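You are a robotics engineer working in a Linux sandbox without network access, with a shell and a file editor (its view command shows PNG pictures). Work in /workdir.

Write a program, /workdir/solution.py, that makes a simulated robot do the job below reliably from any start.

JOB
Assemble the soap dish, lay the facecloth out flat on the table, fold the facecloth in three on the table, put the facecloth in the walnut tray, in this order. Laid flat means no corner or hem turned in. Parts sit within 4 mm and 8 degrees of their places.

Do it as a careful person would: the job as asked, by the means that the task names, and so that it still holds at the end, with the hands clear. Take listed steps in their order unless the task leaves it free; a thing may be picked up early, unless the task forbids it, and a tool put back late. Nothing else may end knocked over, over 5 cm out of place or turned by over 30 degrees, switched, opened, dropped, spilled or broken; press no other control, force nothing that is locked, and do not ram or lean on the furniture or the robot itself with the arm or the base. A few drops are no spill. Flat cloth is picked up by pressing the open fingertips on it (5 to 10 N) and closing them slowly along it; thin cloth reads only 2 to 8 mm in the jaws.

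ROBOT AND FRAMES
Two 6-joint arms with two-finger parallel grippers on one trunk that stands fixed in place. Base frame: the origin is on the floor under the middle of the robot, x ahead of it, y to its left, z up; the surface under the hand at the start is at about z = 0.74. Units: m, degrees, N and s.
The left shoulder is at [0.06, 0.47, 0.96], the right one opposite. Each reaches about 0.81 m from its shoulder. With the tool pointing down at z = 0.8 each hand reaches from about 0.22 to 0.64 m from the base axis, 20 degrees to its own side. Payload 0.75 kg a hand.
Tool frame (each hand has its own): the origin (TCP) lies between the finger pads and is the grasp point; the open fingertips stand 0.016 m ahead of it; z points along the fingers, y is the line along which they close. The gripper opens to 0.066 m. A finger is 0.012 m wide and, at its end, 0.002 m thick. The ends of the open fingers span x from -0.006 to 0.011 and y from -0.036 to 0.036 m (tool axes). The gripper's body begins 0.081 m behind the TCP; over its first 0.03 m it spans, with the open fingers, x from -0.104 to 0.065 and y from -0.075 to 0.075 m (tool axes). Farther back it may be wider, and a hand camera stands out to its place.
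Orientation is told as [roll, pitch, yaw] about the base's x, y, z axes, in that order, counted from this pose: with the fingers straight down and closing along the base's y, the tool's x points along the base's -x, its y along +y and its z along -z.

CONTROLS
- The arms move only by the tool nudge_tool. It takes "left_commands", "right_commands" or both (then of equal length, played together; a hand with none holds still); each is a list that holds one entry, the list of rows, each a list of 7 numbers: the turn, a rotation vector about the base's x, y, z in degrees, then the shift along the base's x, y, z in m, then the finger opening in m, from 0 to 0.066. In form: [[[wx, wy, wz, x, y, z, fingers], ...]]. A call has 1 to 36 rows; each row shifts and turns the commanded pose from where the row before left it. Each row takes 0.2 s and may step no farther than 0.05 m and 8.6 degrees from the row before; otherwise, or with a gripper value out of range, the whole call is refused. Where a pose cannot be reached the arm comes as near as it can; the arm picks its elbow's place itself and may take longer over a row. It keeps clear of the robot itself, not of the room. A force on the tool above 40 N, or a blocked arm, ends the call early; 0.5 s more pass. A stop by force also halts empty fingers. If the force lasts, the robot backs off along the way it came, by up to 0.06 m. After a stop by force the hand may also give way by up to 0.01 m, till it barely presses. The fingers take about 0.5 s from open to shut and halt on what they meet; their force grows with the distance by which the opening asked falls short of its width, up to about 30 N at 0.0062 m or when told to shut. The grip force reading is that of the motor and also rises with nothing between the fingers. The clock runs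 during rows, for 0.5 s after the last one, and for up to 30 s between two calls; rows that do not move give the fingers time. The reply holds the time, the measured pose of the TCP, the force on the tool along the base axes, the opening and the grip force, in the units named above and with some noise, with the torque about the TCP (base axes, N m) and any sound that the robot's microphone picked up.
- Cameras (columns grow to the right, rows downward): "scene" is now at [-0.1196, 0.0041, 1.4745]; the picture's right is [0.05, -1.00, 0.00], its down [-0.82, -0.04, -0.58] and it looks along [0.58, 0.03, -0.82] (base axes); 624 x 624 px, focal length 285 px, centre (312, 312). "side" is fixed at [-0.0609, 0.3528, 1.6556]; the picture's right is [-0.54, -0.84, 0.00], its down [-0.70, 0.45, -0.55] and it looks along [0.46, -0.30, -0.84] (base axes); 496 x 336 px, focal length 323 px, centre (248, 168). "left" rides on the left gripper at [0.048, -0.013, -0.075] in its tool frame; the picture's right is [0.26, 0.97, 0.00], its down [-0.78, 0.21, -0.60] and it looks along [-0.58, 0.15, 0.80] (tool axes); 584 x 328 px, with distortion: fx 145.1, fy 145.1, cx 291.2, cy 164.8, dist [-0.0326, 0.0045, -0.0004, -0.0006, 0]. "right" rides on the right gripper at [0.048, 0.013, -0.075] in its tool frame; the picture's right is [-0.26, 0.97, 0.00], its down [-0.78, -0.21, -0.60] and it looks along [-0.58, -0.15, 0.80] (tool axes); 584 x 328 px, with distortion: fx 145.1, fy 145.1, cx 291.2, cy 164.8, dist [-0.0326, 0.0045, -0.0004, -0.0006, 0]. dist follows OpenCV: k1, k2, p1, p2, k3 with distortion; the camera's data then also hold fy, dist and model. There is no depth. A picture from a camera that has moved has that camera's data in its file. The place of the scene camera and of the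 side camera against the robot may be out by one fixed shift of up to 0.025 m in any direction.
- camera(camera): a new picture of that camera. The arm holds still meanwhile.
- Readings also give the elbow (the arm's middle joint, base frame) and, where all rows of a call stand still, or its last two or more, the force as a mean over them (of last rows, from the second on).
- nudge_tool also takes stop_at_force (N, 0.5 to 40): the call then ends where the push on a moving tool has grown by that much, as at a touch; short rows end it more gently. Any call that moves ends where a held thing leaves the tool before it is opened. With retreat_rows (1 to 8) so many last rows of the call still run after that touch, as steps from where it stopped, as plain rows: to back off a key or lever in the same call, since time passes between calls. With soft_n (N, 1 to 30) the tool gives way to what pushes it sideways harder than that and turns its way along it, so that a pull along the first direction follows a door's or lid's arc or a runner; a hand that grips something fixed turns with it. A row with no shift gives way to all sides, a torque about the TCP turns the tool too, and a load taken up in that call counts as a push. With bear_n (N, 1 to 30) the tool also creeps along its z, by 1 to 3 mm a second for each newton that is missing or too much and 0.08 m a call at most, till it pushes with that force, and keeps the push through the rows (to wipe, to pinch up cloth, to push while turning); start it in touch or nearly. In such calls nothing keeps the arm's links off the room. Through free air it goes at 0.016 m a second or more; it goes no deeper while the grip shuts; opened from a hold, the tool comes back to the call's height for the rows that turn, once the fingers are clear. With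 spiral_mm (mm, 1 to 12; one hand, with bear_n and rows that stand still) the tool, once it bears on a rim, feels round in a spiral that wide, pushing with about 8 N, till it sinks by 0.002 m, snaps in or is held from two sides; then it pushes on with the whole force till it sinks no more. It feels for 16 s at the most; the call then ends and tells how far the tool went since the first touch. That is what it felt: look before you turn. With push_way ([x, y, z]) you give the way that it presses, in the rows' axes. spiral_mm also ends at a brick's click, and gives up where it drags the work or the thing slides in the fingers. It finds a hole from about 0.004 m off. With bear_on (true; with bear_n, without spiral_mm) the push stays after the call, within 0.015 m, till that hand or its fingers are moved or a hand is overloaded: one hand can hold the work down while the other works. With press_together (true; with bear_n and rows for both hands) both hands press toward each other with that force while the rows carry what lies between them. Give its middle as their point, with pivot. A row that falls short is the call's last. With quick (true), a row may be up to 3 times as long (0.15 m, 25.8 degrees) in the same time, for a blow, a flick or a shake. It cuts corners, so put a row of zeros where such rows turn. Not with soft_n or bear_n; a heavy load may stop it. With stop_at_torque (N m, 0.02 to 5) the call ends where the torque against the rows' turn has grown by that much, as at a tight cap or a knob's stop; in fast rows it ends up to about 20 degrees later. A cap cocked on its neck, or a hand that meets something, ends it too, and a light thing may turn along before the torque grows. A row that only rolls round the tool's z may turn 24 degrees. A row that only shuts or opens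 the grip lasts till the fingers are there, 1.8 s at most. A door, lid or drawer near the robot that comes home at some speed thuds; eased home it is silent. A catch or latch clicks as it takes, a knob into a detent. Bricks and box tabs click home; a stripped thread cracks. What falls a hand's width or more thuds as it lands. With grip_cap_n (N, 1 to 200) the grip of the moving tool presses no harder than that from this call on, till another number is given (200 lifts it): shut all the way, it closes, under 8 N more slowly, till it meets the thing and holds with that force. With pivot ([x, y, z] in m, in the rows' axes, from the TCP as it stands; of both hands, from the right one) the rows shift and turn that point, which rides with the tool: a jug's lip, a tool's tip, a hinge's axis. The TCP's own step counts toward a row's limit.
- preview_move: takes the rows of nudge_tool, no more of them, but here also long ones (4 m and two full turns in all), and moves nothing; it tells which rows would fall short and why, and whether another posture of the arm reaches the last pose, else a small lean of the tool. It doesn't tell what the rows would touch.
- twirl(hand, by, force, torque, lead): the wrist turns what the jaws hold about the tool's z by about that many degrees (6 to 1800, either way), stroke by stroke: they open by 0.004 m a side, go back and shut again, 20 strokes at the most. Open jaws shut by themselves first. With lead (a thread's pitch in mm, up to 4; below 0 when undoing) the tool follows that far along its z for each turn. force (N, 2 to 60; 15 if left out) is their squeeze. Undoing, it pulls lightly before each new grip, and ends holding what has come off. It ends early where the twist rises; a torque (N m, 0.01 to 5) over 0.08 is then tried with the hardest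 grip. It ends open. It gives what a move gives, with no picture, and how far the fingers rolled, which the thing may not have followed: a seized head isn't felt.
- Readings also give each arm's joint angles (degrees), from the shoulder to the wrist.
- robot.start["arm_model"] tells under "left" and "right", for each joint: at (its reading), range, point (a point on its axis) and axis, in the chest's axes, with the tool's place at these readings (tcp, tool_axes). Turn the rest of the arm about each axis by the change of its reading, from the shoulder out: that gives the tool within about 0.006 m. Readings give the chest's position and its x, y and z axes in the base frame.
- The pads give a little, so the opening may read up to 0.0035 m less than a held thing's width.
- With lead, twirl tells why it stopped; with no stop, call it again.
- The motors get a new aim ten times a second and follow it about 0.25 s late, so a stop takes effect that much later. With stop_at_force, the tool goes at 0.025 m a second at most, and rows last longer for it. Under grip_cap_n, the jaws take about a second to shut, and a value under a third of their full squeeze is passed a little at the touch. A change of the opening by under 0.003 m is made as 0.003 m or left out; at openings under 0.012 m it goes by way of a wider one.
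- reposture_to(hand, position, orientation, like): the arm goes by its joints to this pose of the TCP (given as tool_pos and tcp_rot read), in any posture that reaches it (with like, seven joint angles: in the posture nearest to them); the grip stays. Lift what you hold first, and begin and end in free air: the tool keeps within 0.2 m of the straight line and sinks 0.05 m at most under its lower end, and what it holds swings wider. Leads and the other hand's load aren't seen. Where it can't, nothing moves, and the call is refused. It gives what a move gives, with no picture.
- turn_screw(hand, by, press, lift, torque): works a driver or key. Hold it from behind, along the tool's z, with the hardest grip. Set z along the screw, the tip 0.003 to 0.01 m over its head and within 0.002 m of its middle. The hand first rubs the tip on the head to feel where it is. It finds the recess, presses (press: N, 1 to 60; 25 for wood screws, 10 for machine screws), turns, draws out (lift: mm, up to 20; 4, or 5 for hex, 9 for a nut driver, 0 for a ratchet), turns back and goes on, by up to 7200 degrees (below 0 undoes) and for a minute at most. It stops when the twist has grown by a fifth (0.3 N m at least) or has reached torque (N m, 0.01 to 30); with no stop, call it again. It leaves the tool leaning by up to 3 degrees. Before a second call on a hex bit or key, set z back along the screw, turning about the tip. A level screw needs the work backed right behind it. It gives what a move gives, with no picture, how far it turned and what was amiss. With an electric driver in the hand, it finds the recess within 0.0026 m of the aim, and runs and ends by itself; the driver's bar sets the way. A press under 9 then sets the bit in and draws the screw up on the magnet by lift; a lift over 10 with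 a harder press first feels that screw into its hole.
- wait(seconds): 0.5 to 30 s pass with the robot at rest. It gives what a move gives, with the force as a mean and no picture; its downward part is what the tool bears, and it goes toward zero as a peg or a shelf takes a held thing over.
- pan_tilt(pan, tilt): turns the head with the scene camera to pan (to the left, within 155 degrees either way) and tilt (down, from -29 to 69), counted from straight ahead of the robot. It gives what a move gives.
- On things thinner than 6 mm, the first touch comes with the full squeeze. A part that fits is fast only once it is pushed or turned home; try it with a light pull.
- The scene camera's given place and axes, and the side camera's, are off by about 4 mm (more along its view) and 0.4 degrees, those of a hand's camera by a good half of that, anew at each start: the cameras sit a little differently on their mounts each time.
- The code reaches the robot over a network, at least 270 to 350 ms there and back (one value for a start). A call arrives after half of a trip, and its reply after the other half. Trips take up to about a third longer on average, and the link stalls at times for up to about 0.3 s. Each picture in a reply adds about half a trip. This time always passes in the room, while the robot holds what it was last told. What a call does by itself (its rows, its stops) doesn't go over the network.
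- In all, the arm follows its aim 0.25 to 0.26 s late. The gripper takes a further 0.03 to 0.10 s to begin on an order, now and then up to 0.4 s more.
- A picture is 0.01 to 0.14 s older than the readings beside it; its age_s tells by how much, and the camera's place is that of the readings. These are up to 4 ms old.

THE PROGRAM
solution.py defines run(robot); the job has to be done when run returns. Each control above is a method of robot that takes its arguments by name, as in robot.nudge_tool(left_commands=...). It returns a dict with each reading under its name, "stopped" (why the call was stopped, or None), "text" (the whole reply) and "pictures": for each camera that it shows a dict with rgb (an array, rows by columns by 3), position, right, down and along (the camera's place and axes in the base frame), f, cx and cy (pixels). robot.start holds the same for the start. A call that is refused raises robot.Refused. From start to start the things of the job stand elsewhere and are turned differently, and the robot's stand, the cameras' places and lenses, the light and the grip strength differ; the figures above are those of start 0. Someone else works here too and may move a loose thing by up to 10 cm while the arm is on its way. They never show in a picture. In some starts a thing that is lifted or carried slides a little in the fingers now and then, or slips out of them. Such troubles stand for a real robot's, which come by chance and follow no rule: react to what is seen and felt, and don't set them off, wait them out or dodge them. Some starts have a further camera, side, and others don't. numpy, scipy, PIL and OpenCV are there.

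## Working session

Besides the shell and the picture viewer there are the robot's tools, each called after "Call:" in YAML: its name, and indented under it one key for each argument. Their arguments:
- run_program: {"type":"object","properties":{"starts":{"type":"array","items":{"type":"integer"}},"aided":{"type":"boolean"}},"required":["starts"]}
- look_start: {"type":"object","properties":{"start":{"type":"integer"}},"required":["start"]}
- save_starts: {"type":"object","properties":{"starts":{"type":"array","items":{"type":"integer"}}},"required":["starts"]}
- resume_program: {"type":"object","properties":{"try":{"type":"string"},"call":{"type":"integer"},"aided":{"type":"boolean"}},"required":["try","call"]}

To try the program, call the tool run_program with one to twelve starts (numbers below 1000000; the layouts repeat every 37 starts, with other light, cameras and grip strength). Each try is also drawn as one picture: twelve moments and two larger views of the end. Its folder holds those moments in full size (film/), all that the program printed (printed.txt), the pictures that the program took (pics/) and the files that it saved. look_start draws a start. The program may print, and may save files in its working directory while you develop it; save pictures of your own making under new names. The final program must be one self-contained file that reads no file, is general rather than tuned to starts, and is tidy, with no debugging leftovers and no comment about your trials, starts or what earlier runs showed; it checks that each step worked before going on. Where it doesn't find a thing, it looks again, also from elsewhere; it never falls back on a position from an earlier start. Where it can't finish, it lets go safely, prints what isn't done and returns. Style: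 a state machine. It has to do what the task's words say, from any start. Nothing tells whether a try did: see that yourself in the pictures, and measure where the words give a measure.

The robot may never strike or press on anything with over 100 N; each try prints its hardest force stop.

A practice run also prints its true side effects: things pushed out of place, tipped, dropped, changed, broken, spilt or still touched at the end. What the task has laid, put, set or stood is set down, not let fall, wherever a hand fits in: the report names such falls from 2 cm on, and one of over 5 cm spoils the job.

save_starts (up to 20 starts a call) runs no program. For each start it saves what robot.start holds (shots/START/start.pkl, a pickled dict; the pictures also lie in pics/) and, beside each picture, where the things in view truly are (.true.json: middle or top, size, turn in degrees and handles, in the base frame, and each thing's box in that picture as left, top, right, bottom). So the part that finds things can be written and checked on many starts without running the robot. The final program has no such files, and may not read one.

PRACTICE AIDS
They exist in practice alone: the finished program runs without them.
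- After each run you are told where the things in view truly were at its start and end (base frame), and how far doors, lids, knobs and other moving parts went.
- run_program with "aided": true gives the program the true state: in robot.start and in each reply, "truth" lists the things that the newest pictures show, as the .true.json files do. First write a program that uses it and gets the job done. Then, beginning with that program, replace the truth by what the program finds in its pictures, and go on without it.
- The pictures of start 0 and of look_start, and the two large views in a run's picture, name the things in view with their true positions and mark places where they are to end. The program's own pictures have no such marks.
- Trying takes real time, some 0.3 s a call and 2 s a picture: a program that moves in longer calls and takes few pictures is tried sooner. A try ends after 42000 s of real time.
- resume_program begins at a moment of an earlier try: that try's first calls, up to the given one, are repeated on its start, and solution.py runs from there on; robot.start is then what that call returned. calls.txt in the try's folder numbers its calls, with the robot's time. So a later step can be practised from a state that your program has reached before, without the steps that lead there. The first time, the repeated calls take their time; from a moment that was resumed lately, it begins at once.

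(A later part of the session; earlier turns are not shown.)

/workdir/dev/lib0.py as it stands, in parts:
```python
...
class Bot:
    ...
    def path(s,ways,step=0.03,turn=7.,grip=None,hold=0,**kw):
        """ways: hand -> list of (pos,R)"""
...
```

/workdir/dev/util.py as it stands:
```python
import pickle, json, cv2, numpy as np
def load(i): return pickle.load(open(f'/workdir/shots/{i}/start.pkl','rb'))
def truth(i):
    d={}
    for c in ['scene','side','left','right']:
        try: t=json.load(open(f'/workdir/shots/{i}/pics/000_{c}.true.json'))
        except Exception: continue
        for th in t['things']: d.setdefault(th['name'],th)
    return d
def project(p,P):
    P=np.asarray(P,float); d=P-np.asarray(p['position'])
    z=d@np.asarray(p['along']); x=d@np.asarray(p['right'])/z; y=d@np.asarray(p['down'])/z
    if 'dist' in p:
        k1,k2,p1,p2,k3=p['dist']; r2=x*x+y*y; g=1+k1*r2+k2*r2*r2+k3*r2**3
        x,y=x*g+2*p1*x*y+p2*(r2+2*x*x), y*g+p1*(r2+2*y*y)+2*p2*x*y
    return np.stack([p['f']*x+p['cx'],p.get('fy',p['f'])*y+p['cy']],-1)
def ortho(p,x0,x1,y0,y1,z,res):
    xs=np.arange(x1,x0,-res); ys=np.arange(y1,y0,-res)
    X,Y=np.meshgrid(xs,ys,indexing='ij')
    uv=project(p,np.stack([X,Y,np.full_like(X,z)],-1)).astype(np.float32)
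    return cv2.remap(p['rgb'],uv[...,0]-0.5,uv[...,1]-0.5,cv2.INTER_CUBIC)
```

Call:
run_program:
  starts: [0,1,2,7]
  aided: true

```text
start 0: the program ran to its end; ended at 36 s after 16 calls; force stops 0; side effects: teal cloth is still touched; picture: runs/006_start0/film.png
truly, at the start (base frame, m): china soap dish middle [0.283, 0.198, 0.755], turned -1.0 degrees; bamboo soap rack middle [0.284, 0.298, 0.756], turned -1.0 degrees; pink rose soap middle [0.285, 0.386, 0.758], turned -1.0 degrees; facecloth middle [0.536, 0.316, 0.757], its own corners [[0.64, 0.279, 0.753], [0.553, 0.354, 0.742], [0.555, 0.388, 0.756], [0.485, 0.198, 0.743]], 35% lying open; table top [0.588, -0.128, 0.74], turned 90.0 degrees; walnut tray top [0.416, -0.32, 0.746], turned 74.0 degrees; grey soap tray middle [0.284, 0.286, 0.746], turned -91.0 degrees; walnut tray middle [0.416, -0.32, 0.753], turned -106.0 degrees
truly, at the end (base frame, m): china soap dish middle [0.283, 0.198, 0.755], turned -1.0 degrees; bamboo soap rack middle [0.284, 0.298, 0.756], turned -1.0 degrees; pink rose soap middle [0.285, 0.386, 0.758], turned -1.0 degrees; facecloth middle [0.483, 0.16, 0.757], its own corners [[0.456, 0.054, 0.773], [0.482, 0.039, 0.748], [0.503, 0.128, 0.755], [0.496, 0.329, 0.786]], 38% lying open; table top [0.588, -0.128, 0.74], turned 90.0 degrees; walnut tray top [0.416, -0.32, 0.746], turned 74.0 degrees; grey soap tray middle [0.284, 0.286, 0.746], turned -91.0 degrees; walnut tray middle [0.416, -0.32, 0.753], turned -106.0 degrees
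err [ 0.6  2.5 13. ] [ 1.3   -0.401 -0.095] None False
err [-2.735  0.241 -3.7  ] [-0.315  0.026  0.274] None False
err [ 0.665 -1.859  3.6  ] [-0.08  -0.183 -0.326] None False
shut       t=14.9 stop=None | l [0.4984, 0.2152, 0.7594] [0.3, -1.3, -23.8] F[-8.9, 6.0, 10.6] w0.004 | r [0.3013, -0.4986, 1.0153] [1.4, -0.8, -0.3] F[4.1, 0.0, -2.2] w0.066
err [ 8.265 -4.059  3.9  ] [-0.61  -1.152 -0.227] None False
err [ 3.665 -4.659 -1.5  ] [ 0.477  0.442 -0.276] None False
err [ 2.3 -0.2  1.2] [-0.072 -0.494  0.138] None False
   pic 0 scene hang [[0.492, -0.052, 0.899], [0.45, 0.028, 0.772], [0.444, 0.041, 0.929], [0.459, 0.039, 1.177]] 0.13 1.188 {}
   pic 1 scene hang [[0.494, -0.033, 0.894], [0.47, 0.068, 0.772], [0.457, 0.076, 0.931], [0.459, 0.039, 1.177]] 0.14 1.188 {}
err [-3.3 -2.  -5.3] [0.277 0.16  0.032] None False
err [-1.4  3.5  6.1] [-0.581 -0.4    0.309] None False
   pic 2 scene lay [[0.514, -0.049, 0.764], [0.512, -0.03, 0.746], [0.495, 0.055, 0.758], [0.498, 0.102, 0.936]] 0.23 0.949 {}
err [-3.2 -0.4  5.1] [-1.065 -0.192 -0.231] None False
   pic 3 scene lay [[0.456, 0.054, 0.773], [0.482, 0.039, 0.748], [0.503, 0.128, 0.755], [0.496, 0.329, 0.786]] 0.38 0.799 {}

start 1: the program ran to its end; ended at 36 s after 16 calls; force stops 0; side effects: teal cloth is still touched; picture: runs/006_start1/film.png
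truly, at the start (base frame, m): china soap dish middle [0.271, 0.165, 0.755], turned 0.0 degrees; bamboo soap rack middle [0.271, 0.265, 0.756], turned 0.0 degrees; pink rose soap middle [0.27, 0.353, 0.758], turned 0.0 degrees; facecloth middle [0.524, 0.217, 0.757], its own corners [[0.64, 0.216, 0.746], [0.529, 0.264, 0.743], [0.527, 0.277, 0.759], [0.442, 0.08, 0.743]], 35% lying open; table top [0.588, -0.178, 0.74], turned 90.0 degrees; walnut tray top [0.386, -0.408, 0.746], turned 92.0 degrees; grey soap tray middle [0.271, 0.253, 0.746], turned -90.0 degrees
truly, at the end (base frame, m): china soap dish middle [0.271, 0.165, 0.755], turned 0.0 degrees; bamboo soap rack middle [0.271, 0.265, 0.756], turned 0.0 degrees; pink rose soap middle [0.27, 0.353, 0.758], turned 0.0 degrees; facecloth middle [0.515, 0.159, 0.756], its own corners [[0.611, 0.083, 0.759], [0.483, 0.007, 0.747], [0.453, 0.152, 0.743], [0.495, 0.332, 0.783]], 53% lying open; table top [0.588, -0.178, 0.74], turned 90.0 degrees; walnut tray top [0.386, -0.408, 0.746], turned 92.0 degrees; grey soap tray middle [0.271, 0.253, 0.746], turned -90.0 degrees; walnut tray middle [0.386, -0.408, 0.753], turned -88.0 degrees
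err [-3.2  0.7  6.8] [ 1.2    0.098 -0.201] None False
err [-0.771  4.739 -2.8  ] [-0.532  0.083  0.401] None False
err [ 0.729 -5.161  3.4  ] [-0.308  0.07  -0.498] None False
shut       t=14.8 stop=None | l [0.4607, 0.089, 0.7598] [0.0, -1.6, -31.6] F[1.9, 0.7, 11.3] w0.0049 | r [0.2964, -0.5008, 1.0048] [1.2, 0.4, -0.2] F[-1.7, 1.9, 0.7] w0.0659
err [ 3.429 -4.661  5.8  ] [-0.291 -0.292 -0.098] None False
err [ 5.529 -4.661  1.9  ] [0.105 0.021 0.459] None False
err [ 3.3 -1.2 -6.1] [ 0.44   0.281 -0.239] None False
   pic 0 scene hang [[0.515, -0.04, 0.902], [0.466, 0.043, 0.764], [0.466, 0.066, 0.911], [0.46, 0.043, 1.167]] 0.13 1.182 {}
   pic 1 scene hang [[0.536, -0.016, 0.901], [0.477, 0.081, 0.767], [0.462, 0.071, 0.913], [0.459, 0.043, 1.168]] 0.14 1.183 {}
err [ 0.   3.4 -5.8] [0.395 0.061 0.331] None False
err [-3.5  2.7  9.5] [-1.103 -0.146  0.023] None False
   pic 2 scene lay [[0.629, 0.007, 0.743], [0.486, -0.045, 0.743], [0.468, 0.091, 0.743], [0.498, 0.106, 0.942]] 0.31 0.952 {}
err [-2.8 -1.1 -0.5] [-0.223  0.017  0.202] None False
   pic 3 scene lay [[0.611, 0.083, 0.759], [0.483, 0.007, 0.747], [0.453, 0.152, 0.743], [0.495, 0.331, 0.783]] 0.53 0.792 {}

start 2: the program ran to its end; ended at 36 s after 16 calls; force stops 0; side effects: teal cloth is still touched; picture: runs/006_start2/film.png
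truly, at the start (base frame, m): china soap dish middle [0.286, 0.238, 0.755], turned 2.0 degrees; bamboo soap rack middle [0.3, 0.353, 0.756], turned -173.0 degrees; pink rose soap middle [0.28, 0.426, 0.758], turned 2.0 degrees; facecloth middle [0.541, 0.34, 0.758], its own corners [[0.65, 0.362, 0.763], [0.539, 0.389, 0.743], [0.528, 0.413, 0.768], [0.479, 0.19, 0.743]], 36% lying open; table top [0.588, -0.129, 0.74], turned 90.0 degrees; walnut tray top [0.387, -0.327, 0.746], turned 83.0 degrees; grey soap tray middle [0.283, 0.326, 0.746], turned -88.0 degrees; walnut tray middle [0.387, -0.327, 0.753], turned -97.0 degrees
truly, at the end (base frame, m): china soap dish middle [0.286, 0.238, 0.755], turned 2.0 degrees; bamboo soap rack middle [0.3, 0.353, 0.756], turned -173.0 degrees; pink rose soap middle [0.28, 0.426, 0.758], turned 2.0 degrees; facecloth middle [0.493, 0.172, 0.754], its own corners [[0.508, 0.058, 0.758], [0.467, 0.06, 0.743], [0.443, 0.212, 0.743], [0.49, 0.325, 0.778]], 55% lying open; table top [0.588, -0.129, 0.74], turned 90.0 degrees; walnut tray top [0.387, -0.327, 0.746], turned 83.0 degrees; grey soap tray middle [0.283, 0.326, 0.746], turned -88.0 degrees; walnut tray middle [0.387, -0.327, 0.753], turned -97.0 degrees; soap dish leaflet middle [0.825, 0.054, 0.873], turned -98.0 degrees
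err [-0.9  3.9 10.5] [ 1.3   -0.198  0.202] None False
err [-1.54   2.617 -3.1  ] [-0.202  0.299  0.257] None False
err [-0.84   0.017  1.   ] [-0.054  0.131 -0.243] None False
shut       t=14.5 stop=None | l [0.4888, 0.2087, 0.758] [0.1, -0.6, -22.4] F[-1.8, 3.0, 12.2] w0.0044 | r [0.3004, -0.4973, 1.0132] [1.3, -0.7, 0.0] F[3.2, -0.7, -3.6] w0.0659
err [ 9.36  -6.083  8.4  ] [-0.851 -1.271 -0.047] None False
err [ 3.56  -2.883  1.5  ] [-0.039  0.179  0.009] None False
err [ 3.1 -1.3 -0.1] [ 0.431 -0.644  0.246] None False
   pic 0 scene hang [[0.49, -0.031, 0.91], [0.466, 0.075, 0.783], [0.47, 0.107, 0.947], [0.462, 0.035, 1.169]] 0.13 1.192 {}
   pic 1 scene hang [[0.501, -0.028, 0.91], [0.484, 0.077, 0.784], [0.45, 0.102, 0.942], [0.462, 0.035, 1.169]] 0.14 1.192 {}
err [-1.9  3.1 -1.8] [ 0.31  -0.216  0.161] None False
err [-5.2  0.3  7.9] [-0.949 -0.292  0.039] None False
   pic 2 scene lay [[0.555, -0.031, 0.763], [0.485, -0.019, 0.743], [0.432, 0.126, 0.743], [0.492, 0.094, 0.933]] 0.29 0.951 {}
err [-3.3  0.6  2.9] [-0.608  0.362 -0.342] None False
   pic 3 scene lay [[0.508, 0.057, 0.758], [0.467, 0.06, 0.743], [0.443, 0.212, 0.743], [0.491, 0.325, 0.778]] 0.55 0.798 {}

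start 7: the program ran to its end; ended at 38 s after 16 calls; force stops 0; side effects: teal cloth is still touched; picture: runs/006_start7/film.png
truly, at the start (base frame, m): china soap dish middle [0.324, 0.19, 0.755], turned 0.0 degrees; bamboo soap rack middle [0.324, 0.29, 0.756], turned 0.0 degrees; pink rose soap middle [0.329, 0.388, 0.758], turned 10.0 degrees; facecloth middle [0.581, 0.227, 0.757], its own corners [[0.691, 0.201, 0.745], [0.6, 0.27, 0.743], [0.564, 0.357, 0.776], [0.473, 0.11, 0.743]], 37% lying open; table top [0.588, -0.178, 0.74], turned 90.0 degrees; walnut tray top [0.409, -0.364, 0.746], turned 92.0 degrees; grey soap tray middle [0.324, 0.278, 0.746], turned -90.0 degrees
truly, at the end (base frame, m): china soap dish middle [0.324, 0.19, 0.755], turned 0.0 degrees; bamboo soap rack middle [0.324, 0.29, 0.756], turned 0.0 degrees; pink rose soap middle [0.329, 0.388, 0.758], turned 10.0 degrees; facecloth middle [0.498, 0.154, 0.756], its own corners [[0.645, 0.08, 0.746], [0.493, -0.022, 0.748], [0.483, 0.121, 0.761], [0.496, 0.331, 0.787]], 55% lying open; table top [0.588, -0.178, 0.74], turned 90.0 degrees; walnut tray top [0.409, -0.364, 0.746], turned 92.0 degrees; grey soap tray middle [0.324, 0.278, 0.746], turned -90.0 degrees; walnut tray middle [0.409, -0.364, 0.753], turned -88.0 degrees
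err [-1.4  0.4  6.4] [1.5   0.004 0.3  ] None False
err [-2.866  2.404 -3.4  ] [0.246 0.86  0.412] None False
err [ 0.034  0.504 -2.4  ] [-0.073  0.068 -0.591] None False
shut       t=17.3 stop=stopped in row 9 (left hand): the held thing left the tool; the commanded pose is now the measured one | l [0.4893, 0.1243, 0.7605] [0.3, -0.8, -43.3] F[-6.1, 4.6, 2.9] w0.0051 | r [0.2981, -0.5003, 1.004] [1.5, 0.5, 0.1] F[-0.4, 1.2, -1.4] w0.066
err [ 6.934 -2.396  4.6  ] [-0.319 -0.932 -0.287] None False
err [ 3.934 -3.696  0.1  ] [-0.412  0.269 -0.067] None False
err [  0.6  -2.  -11.3] [1.196 0.748 0.023] None False
   pic 0 scene hang [[0.438, -0.035, 0.891], [0.487, 0.056, 0.764], [0.468, 0.054, 0.913], [0.454, 0.034, 1.168]] 0.13 1.181 {}
   pic 1 scene hang [[0.433, -0.033, 0.891], [0.505, 0.061, 0.766], [0.465, 0.057, 0.913], [0.454, 0.033, 1.168]] 0.14 1.182 {}
err [-1.7  0.2 -0.9] [-0.011  0.163  0.165] None False
err [-4.5  0.  10.2] [-1.003 -0.175  0.249] None False
   pic 2 scene lay [[0.572, -0.048, 0.744], [0.509, -0.031, 0.743], [0.52, 0.032, 0.77], [0.496, 0.094, 0.944]] 0.23 0.957 {}
err [-3.3  2.3  1.9] [-0.627 -0.237  0.008] None False
   pic 3 scene lay [[0.645, 0.08, 0.746], [0.493, -0.022, 0.748], [0.483, 0.121, 0.761], [0.496, 0.331, 0.787]] 0.55 0.799 {}
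```

```bash
cd /workdir; cat > dev/sheet.py <<'E'
import sys,glob,pickle,cv2,numpy as np
sys.path.insert(0,'/workdir/dev'); from util import project
run=sys.argv[1]; pat=sys.argv[2] if len(sys.argv)>2 else '*'
cols=int(sys.argv[3]) if len(sys.argv)>3 else 4
if run=='last': run=sorted(glob.glob('/workdir/runs/*'))[-1].split('/')[-1][:3]
ds=sorted(glob.glob(f'/workdir/runs/{run}' + ('' if '_' in run else '*')))
fs=[f for d in ds for f in sorted({f for q in pat.split(',') for f in glob.glob(f'{d}/p{q}.pkl')})]
W=1500//cols if cols>2 else 600; H=int(W*0.7)
ims=[]
for f in fs:
    p=pickle.load(open(f,'rb')); im=p['rgb']
    if p['cam']=='scene':
        u,v=project(p,[0.47,0.0,0.82]).astype(int); k=p['f']/285; w=int(150*k); h=int(105*k); u=np.clip(u,w,624-w); v=np.clip(v,h,624-h)
        im=im[v-h:v+h,u-w:u+w]
    elif p['cam']!='side': im=im[:,58:526]
    im=cv2.resize(im,(W,H),interpolation=cv2.INTER_CUBIC)
    cv2.putText(im,f.split('/')[-2].split('start')[-1]+' '+f.split('/')[-1][1:-4],(5,15),0,0.45,(255,255,0),1); ims.append(im)
while len(ims)%cols: ims.append(np.zeros_like(ims[0]))
cv2.imwrite('/workdir/view/s.png',np.vstack([np.hstack(ims[i:i+cols]) for i in range(0,len(ims),cols)])[:,:,::-1])
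print(ds,len(fs))
E
python3 dev/sheet.py last
```

```text
['/workdir/runs/006_start0', '/workdir/runs/006_start1', '/workdir/runs/006_start2', '/workdir/runs/006_start7'] 16
```

View /workdir/view/s.png

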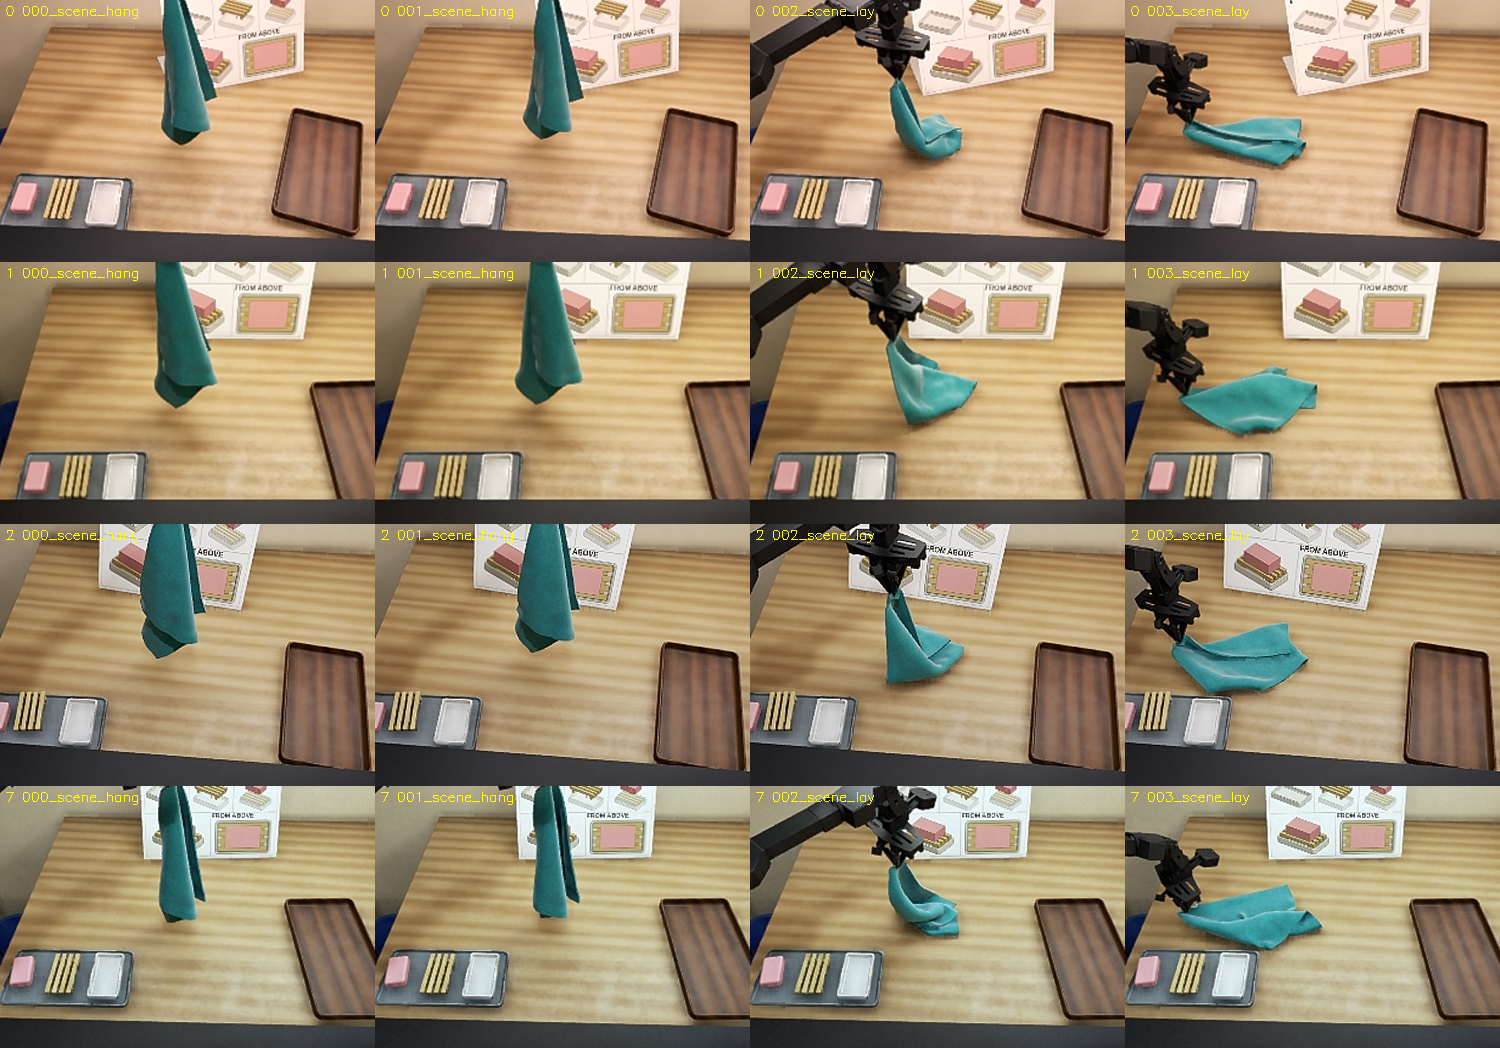

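```bash
cd /workdir; python3 -c "
import pickle,glob,cv2,numpy as np
fs=sorted(glob.glob('runs/005_start4/p*left*.pkl'))
ims=[]
for f in fs[:16]:
    p=pickle.load(open(f,'rb')); print(f[-16:],p['reading']['left_tool_pos'],p['reading']['left_tcp_rot']); ims.append(p['rgb'][:200,100:480])
cv2.imwrite('view/s.png',np.vstack([np.hstack(ims[i:i+4]) for i in range(0,16,4)])[:,:,::-1])
"
```

```text
4/p001_left_.pkl [0.3656, 0.4053, 0.8415] [1.8, 4.8, 19.3]
4/p002_left_.pkl [0.3073, 0.363, 0.8716] [0.1, 2.3, -2.2]
4/p004_left_.pkl [0.3255, 0.2533, 0.8953] [5.3, 8.9, 28.0]
4/p005_left_.pkl [0.3354, 0.2285, 0.9179] [2.8, 8.3, 17.3]
4/p007_left_.pkl [0.3074, 0.3096, 0.8639] [1.0, 4.7, 5.6]
4/p008_left_.pkl [0.3612, 0.3064, 0.8967] [0.7, 2.5, 17.0]
4/p010_left_.pkl [0.3253, 0.2102, 0.9058] [0.1, -0.1, -13.1]
4/p011_left_.pkl [0.3909, 0.378, 0.854] [0.7, 1.3, 27.3]
4/p013_left_.pkl [0.4083, 0.2892, 0.88] [4.7, 11.9, 19.9]
4/p014_left_.pkl [0.3313, 0.3641, 0.8378] [-2.4, 6.2, -20.1]
4/p016_left_.pkl [0.383, 0.2332, 0.8607] [-4.0, 8.4, -24.0]
4/p017_left_.pkl [0.3874, 0.3374, 0.8549] [-1.6, 9.3, -9.8]
4/p019_left_.pkl [0.4183, 0.248, 0.8457] [0.8, 1.7, 12.0]
4/p020_left_.pkl [0.352, 0.34, 0.8595] [-0.9, 7.2, -8.1]
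4/p022_left_.pkl [0.3137, 0.2398, 0.8488] [5.6, 9.4, 28.4]
4/p023_left_.pkl [0.3875, 0.3267, 0.8991] [0.4, 4.7, -0.6]
```

View /workdir/view/s.png

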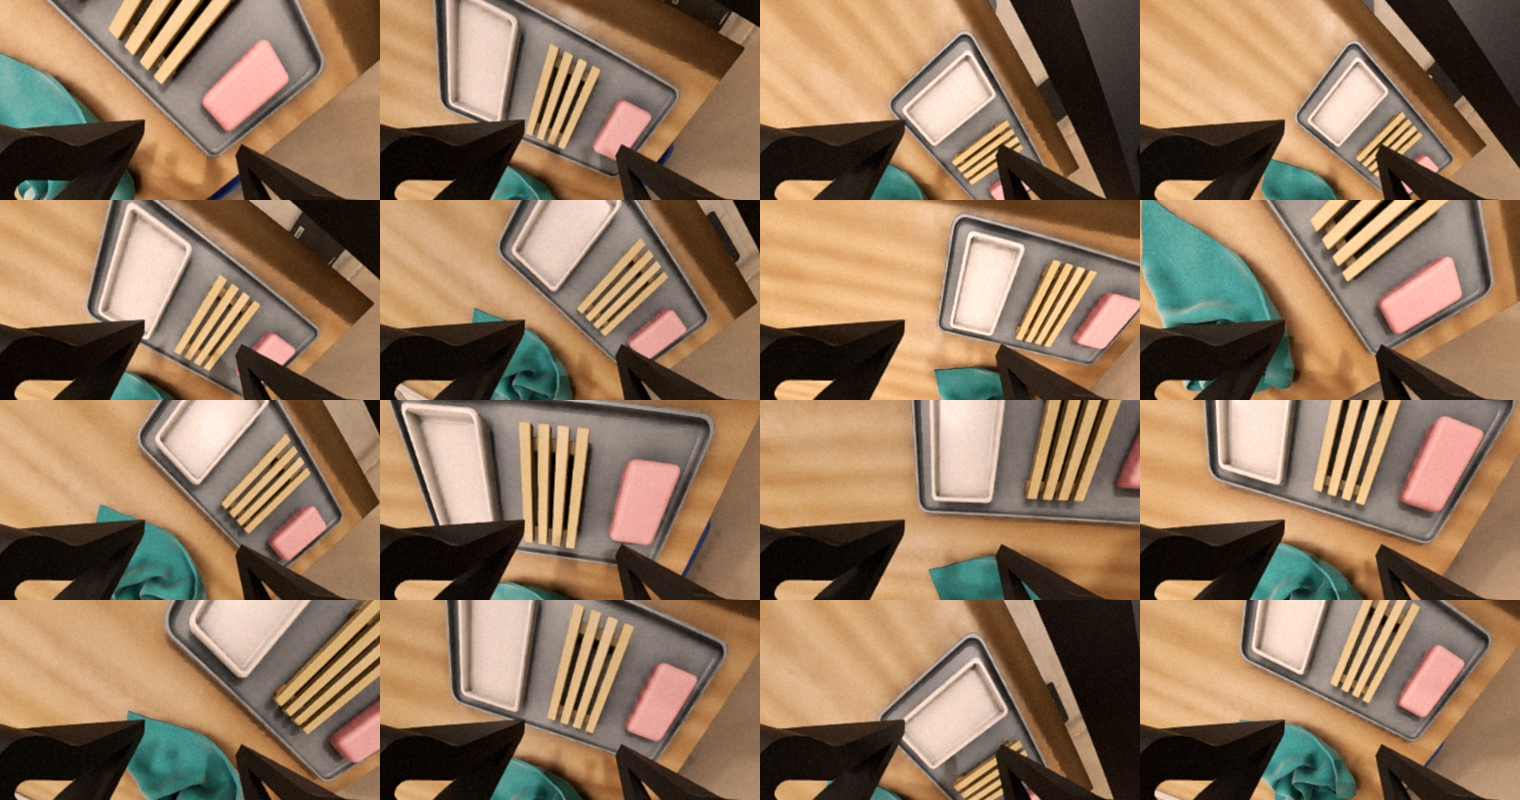

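```bash
cd /workdir; python3 -c "
import sys; sys.path.insert(0,'dev')
from util import *
import glob
ims=[]
for f in ['runs/005_start4/p014_left_.pkl','runs/005_start6/p020_left_.pkl']:
    p=pickle.load(open(f,'rb')); im=cv2.resize(p['rgb'][:190,100:480],None,fx=4,fy=4,interpolation=cv2.INTER_CUBIC)
    for n,t in p['truth'].items():
        if 'foot_top_z' in t:
            a=np.radians(t['yaw']); R=np.array([[np.cos(a),-np.sin(a)],[np.sin(a),np.cos(a)]]); s=np.array(t['size'][:2])/2
            C=np.array([[1,1],[1,-1],[-1,-1],[-1,1],[1,1]])*s
            P=np.vstack([np.linspace(C[i],C[i+1],20) for i in range(4)])@R.T+t['centre'][:2]
            uv=(project(p,np.c_[P,np.full(len(P),t['foot_top_z'][1])])-[100,0])*4
            cv2.polylines(im,[uv.astype(np.int32)],False,(0,0,255),1)
    ims.append(im)
cv2.imwrite('view/s.png',np.vstack(ims)[:,:,::-1])
"
```

```text
(no output)
```

View /workdir/view/s.png

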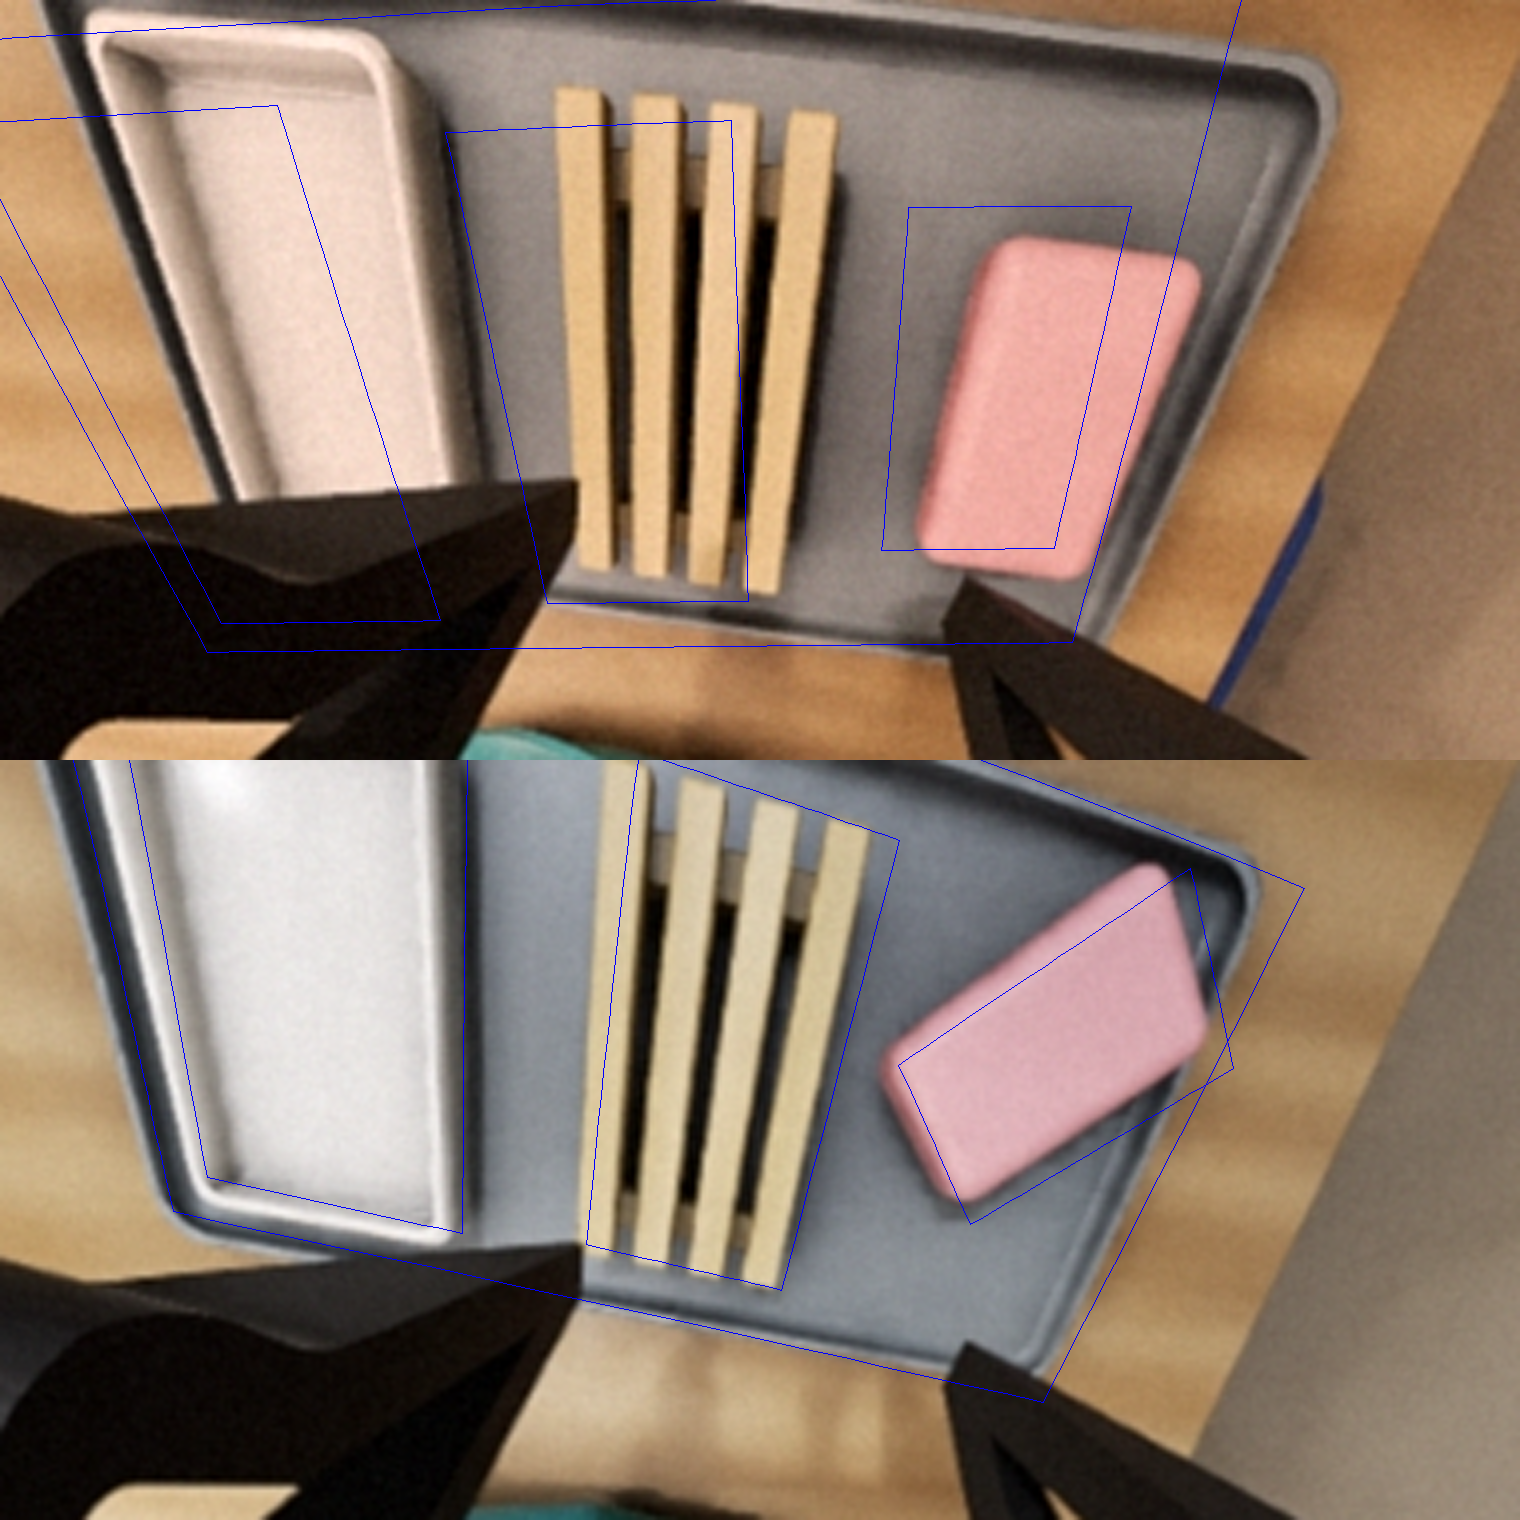

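```bash
cd /workdir; python3 -c "
import sys; sys.path.insert(0,'dev')
from util import *
np.set_printoptions(precision=2,suppress=True,linewidth=200)
rows=[]
for i in range(40):
    s=load(i); t=truth(i)
    o=[(n[:6],t[n]['tilt'],t[n]['foot_top_z']) for n in ['china soap dish','bamboo soap rack','pink rose soap'] if t[n]['tilt'] or t[n]['foot_top_z'][0]!=0.746]
    if o: print(i,o)
    if 'soap dish leaflet' in t: print(i,t['soap dish leaflet'])
    p=s['pictures']['scene']; im=cv2.blur(p['rgb'],(3,3)).astype(float)
    def col(P):
        u,v=project(p,P).astype(int); return im[v,u]
    g=np.array(t['grey soap tray']['centre'])
    rows.append([col(t['china soap dish']['centre']),col(t['pink rose soap']['centre']),col(t['facecloth']['centre']),col([0.3,g[1]-0.25,0.74]),col(t['walnut tray']['top'] if 'top' in t['walnut tray'] else t['walnut tray']['centre']),col([0.05,0.2,0.88])])
R=np.array(rows)
for k,n in enumerate(['dish','soap','cloth','table','walnut','deck']):
    c=R[:,k]+4; print(n,np.percentile(c,[5,50,95],axis=0).round(0).tolist(),np.percentile(np.log(c[:,0]/c[:,1]),[5,50,95]),np.percentile(np.log(c[:,1]/c[:,2]),[5,50,95]))
import glob,pickle
print(pickle.load(open(sorted(glob.glob('runs/005_start4/p*.pkl'))[-1],'rb'))['truth'].get('soap dish leaflet'))
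ims=[cv2.resize(load(i)['pictures']['scene']['rgb'],(400,400),interpolation=cv2.INTER_AREA) for i in (3,7,9,12,14,18,22,31)]
cv2.imwrite('view/s.png',np.vstack([np.hstack(ims[:4]),np.hstack(ims[4:])])[:,:,::-1])
"
```

```text
11 [('bamboo', 4, [0.739, 0.768])]
dish [[219.0, 220.0, 216.0], [241.0, 235.0, 233.0], [259.0, 259.0, 256.0]] [-0.02  0.01  0.05] [-0.02  0.01  0.04]
soap [[210.0, 157.0, 158.0], [232.0, 186.0, 190.0], [259.0, 216.0, 214.0]] [0.17 0.22 0.3 ] [-0.07 -0.01  0.03]
cloth [[16.0, 52.0, 51.0], [54.0, 118.0, 122.0], [88.0, 159.0, 162.0]] [-1.25 -0.75 -0.5 ] [-0.06 -0.01  0.06]
table [[186.0, 165.0, 124.0], [211.0, 186.0, 149.0], [245.0, 219.0, 182.0]] [0.07 0.12 0.19] [0.16 0.22 0.29]
walnut [[100.0, 77.0, 63.0], [137.0, 100.0, 86.0], [172.0, 131.0, 103.0]] [0.22 0.3  0.36] [0.11 0.18 0.25]
deck [[45.0, 44.0, 47.0], [52.0, 52.0, 54.0], [68.0, 69.0, 68.0]] [-0.05  0.02  0.09] [-0.12 -0.04  0.05]
{'name': 'soap dish leaflet', 'centre': [0.814, 0.016, 0.873], 'size': [0.42, 0.193, 0.265], 'yaw': -98.0, 'tilt': 0, 'foot_top_z': [0.74, 1.005]}
```

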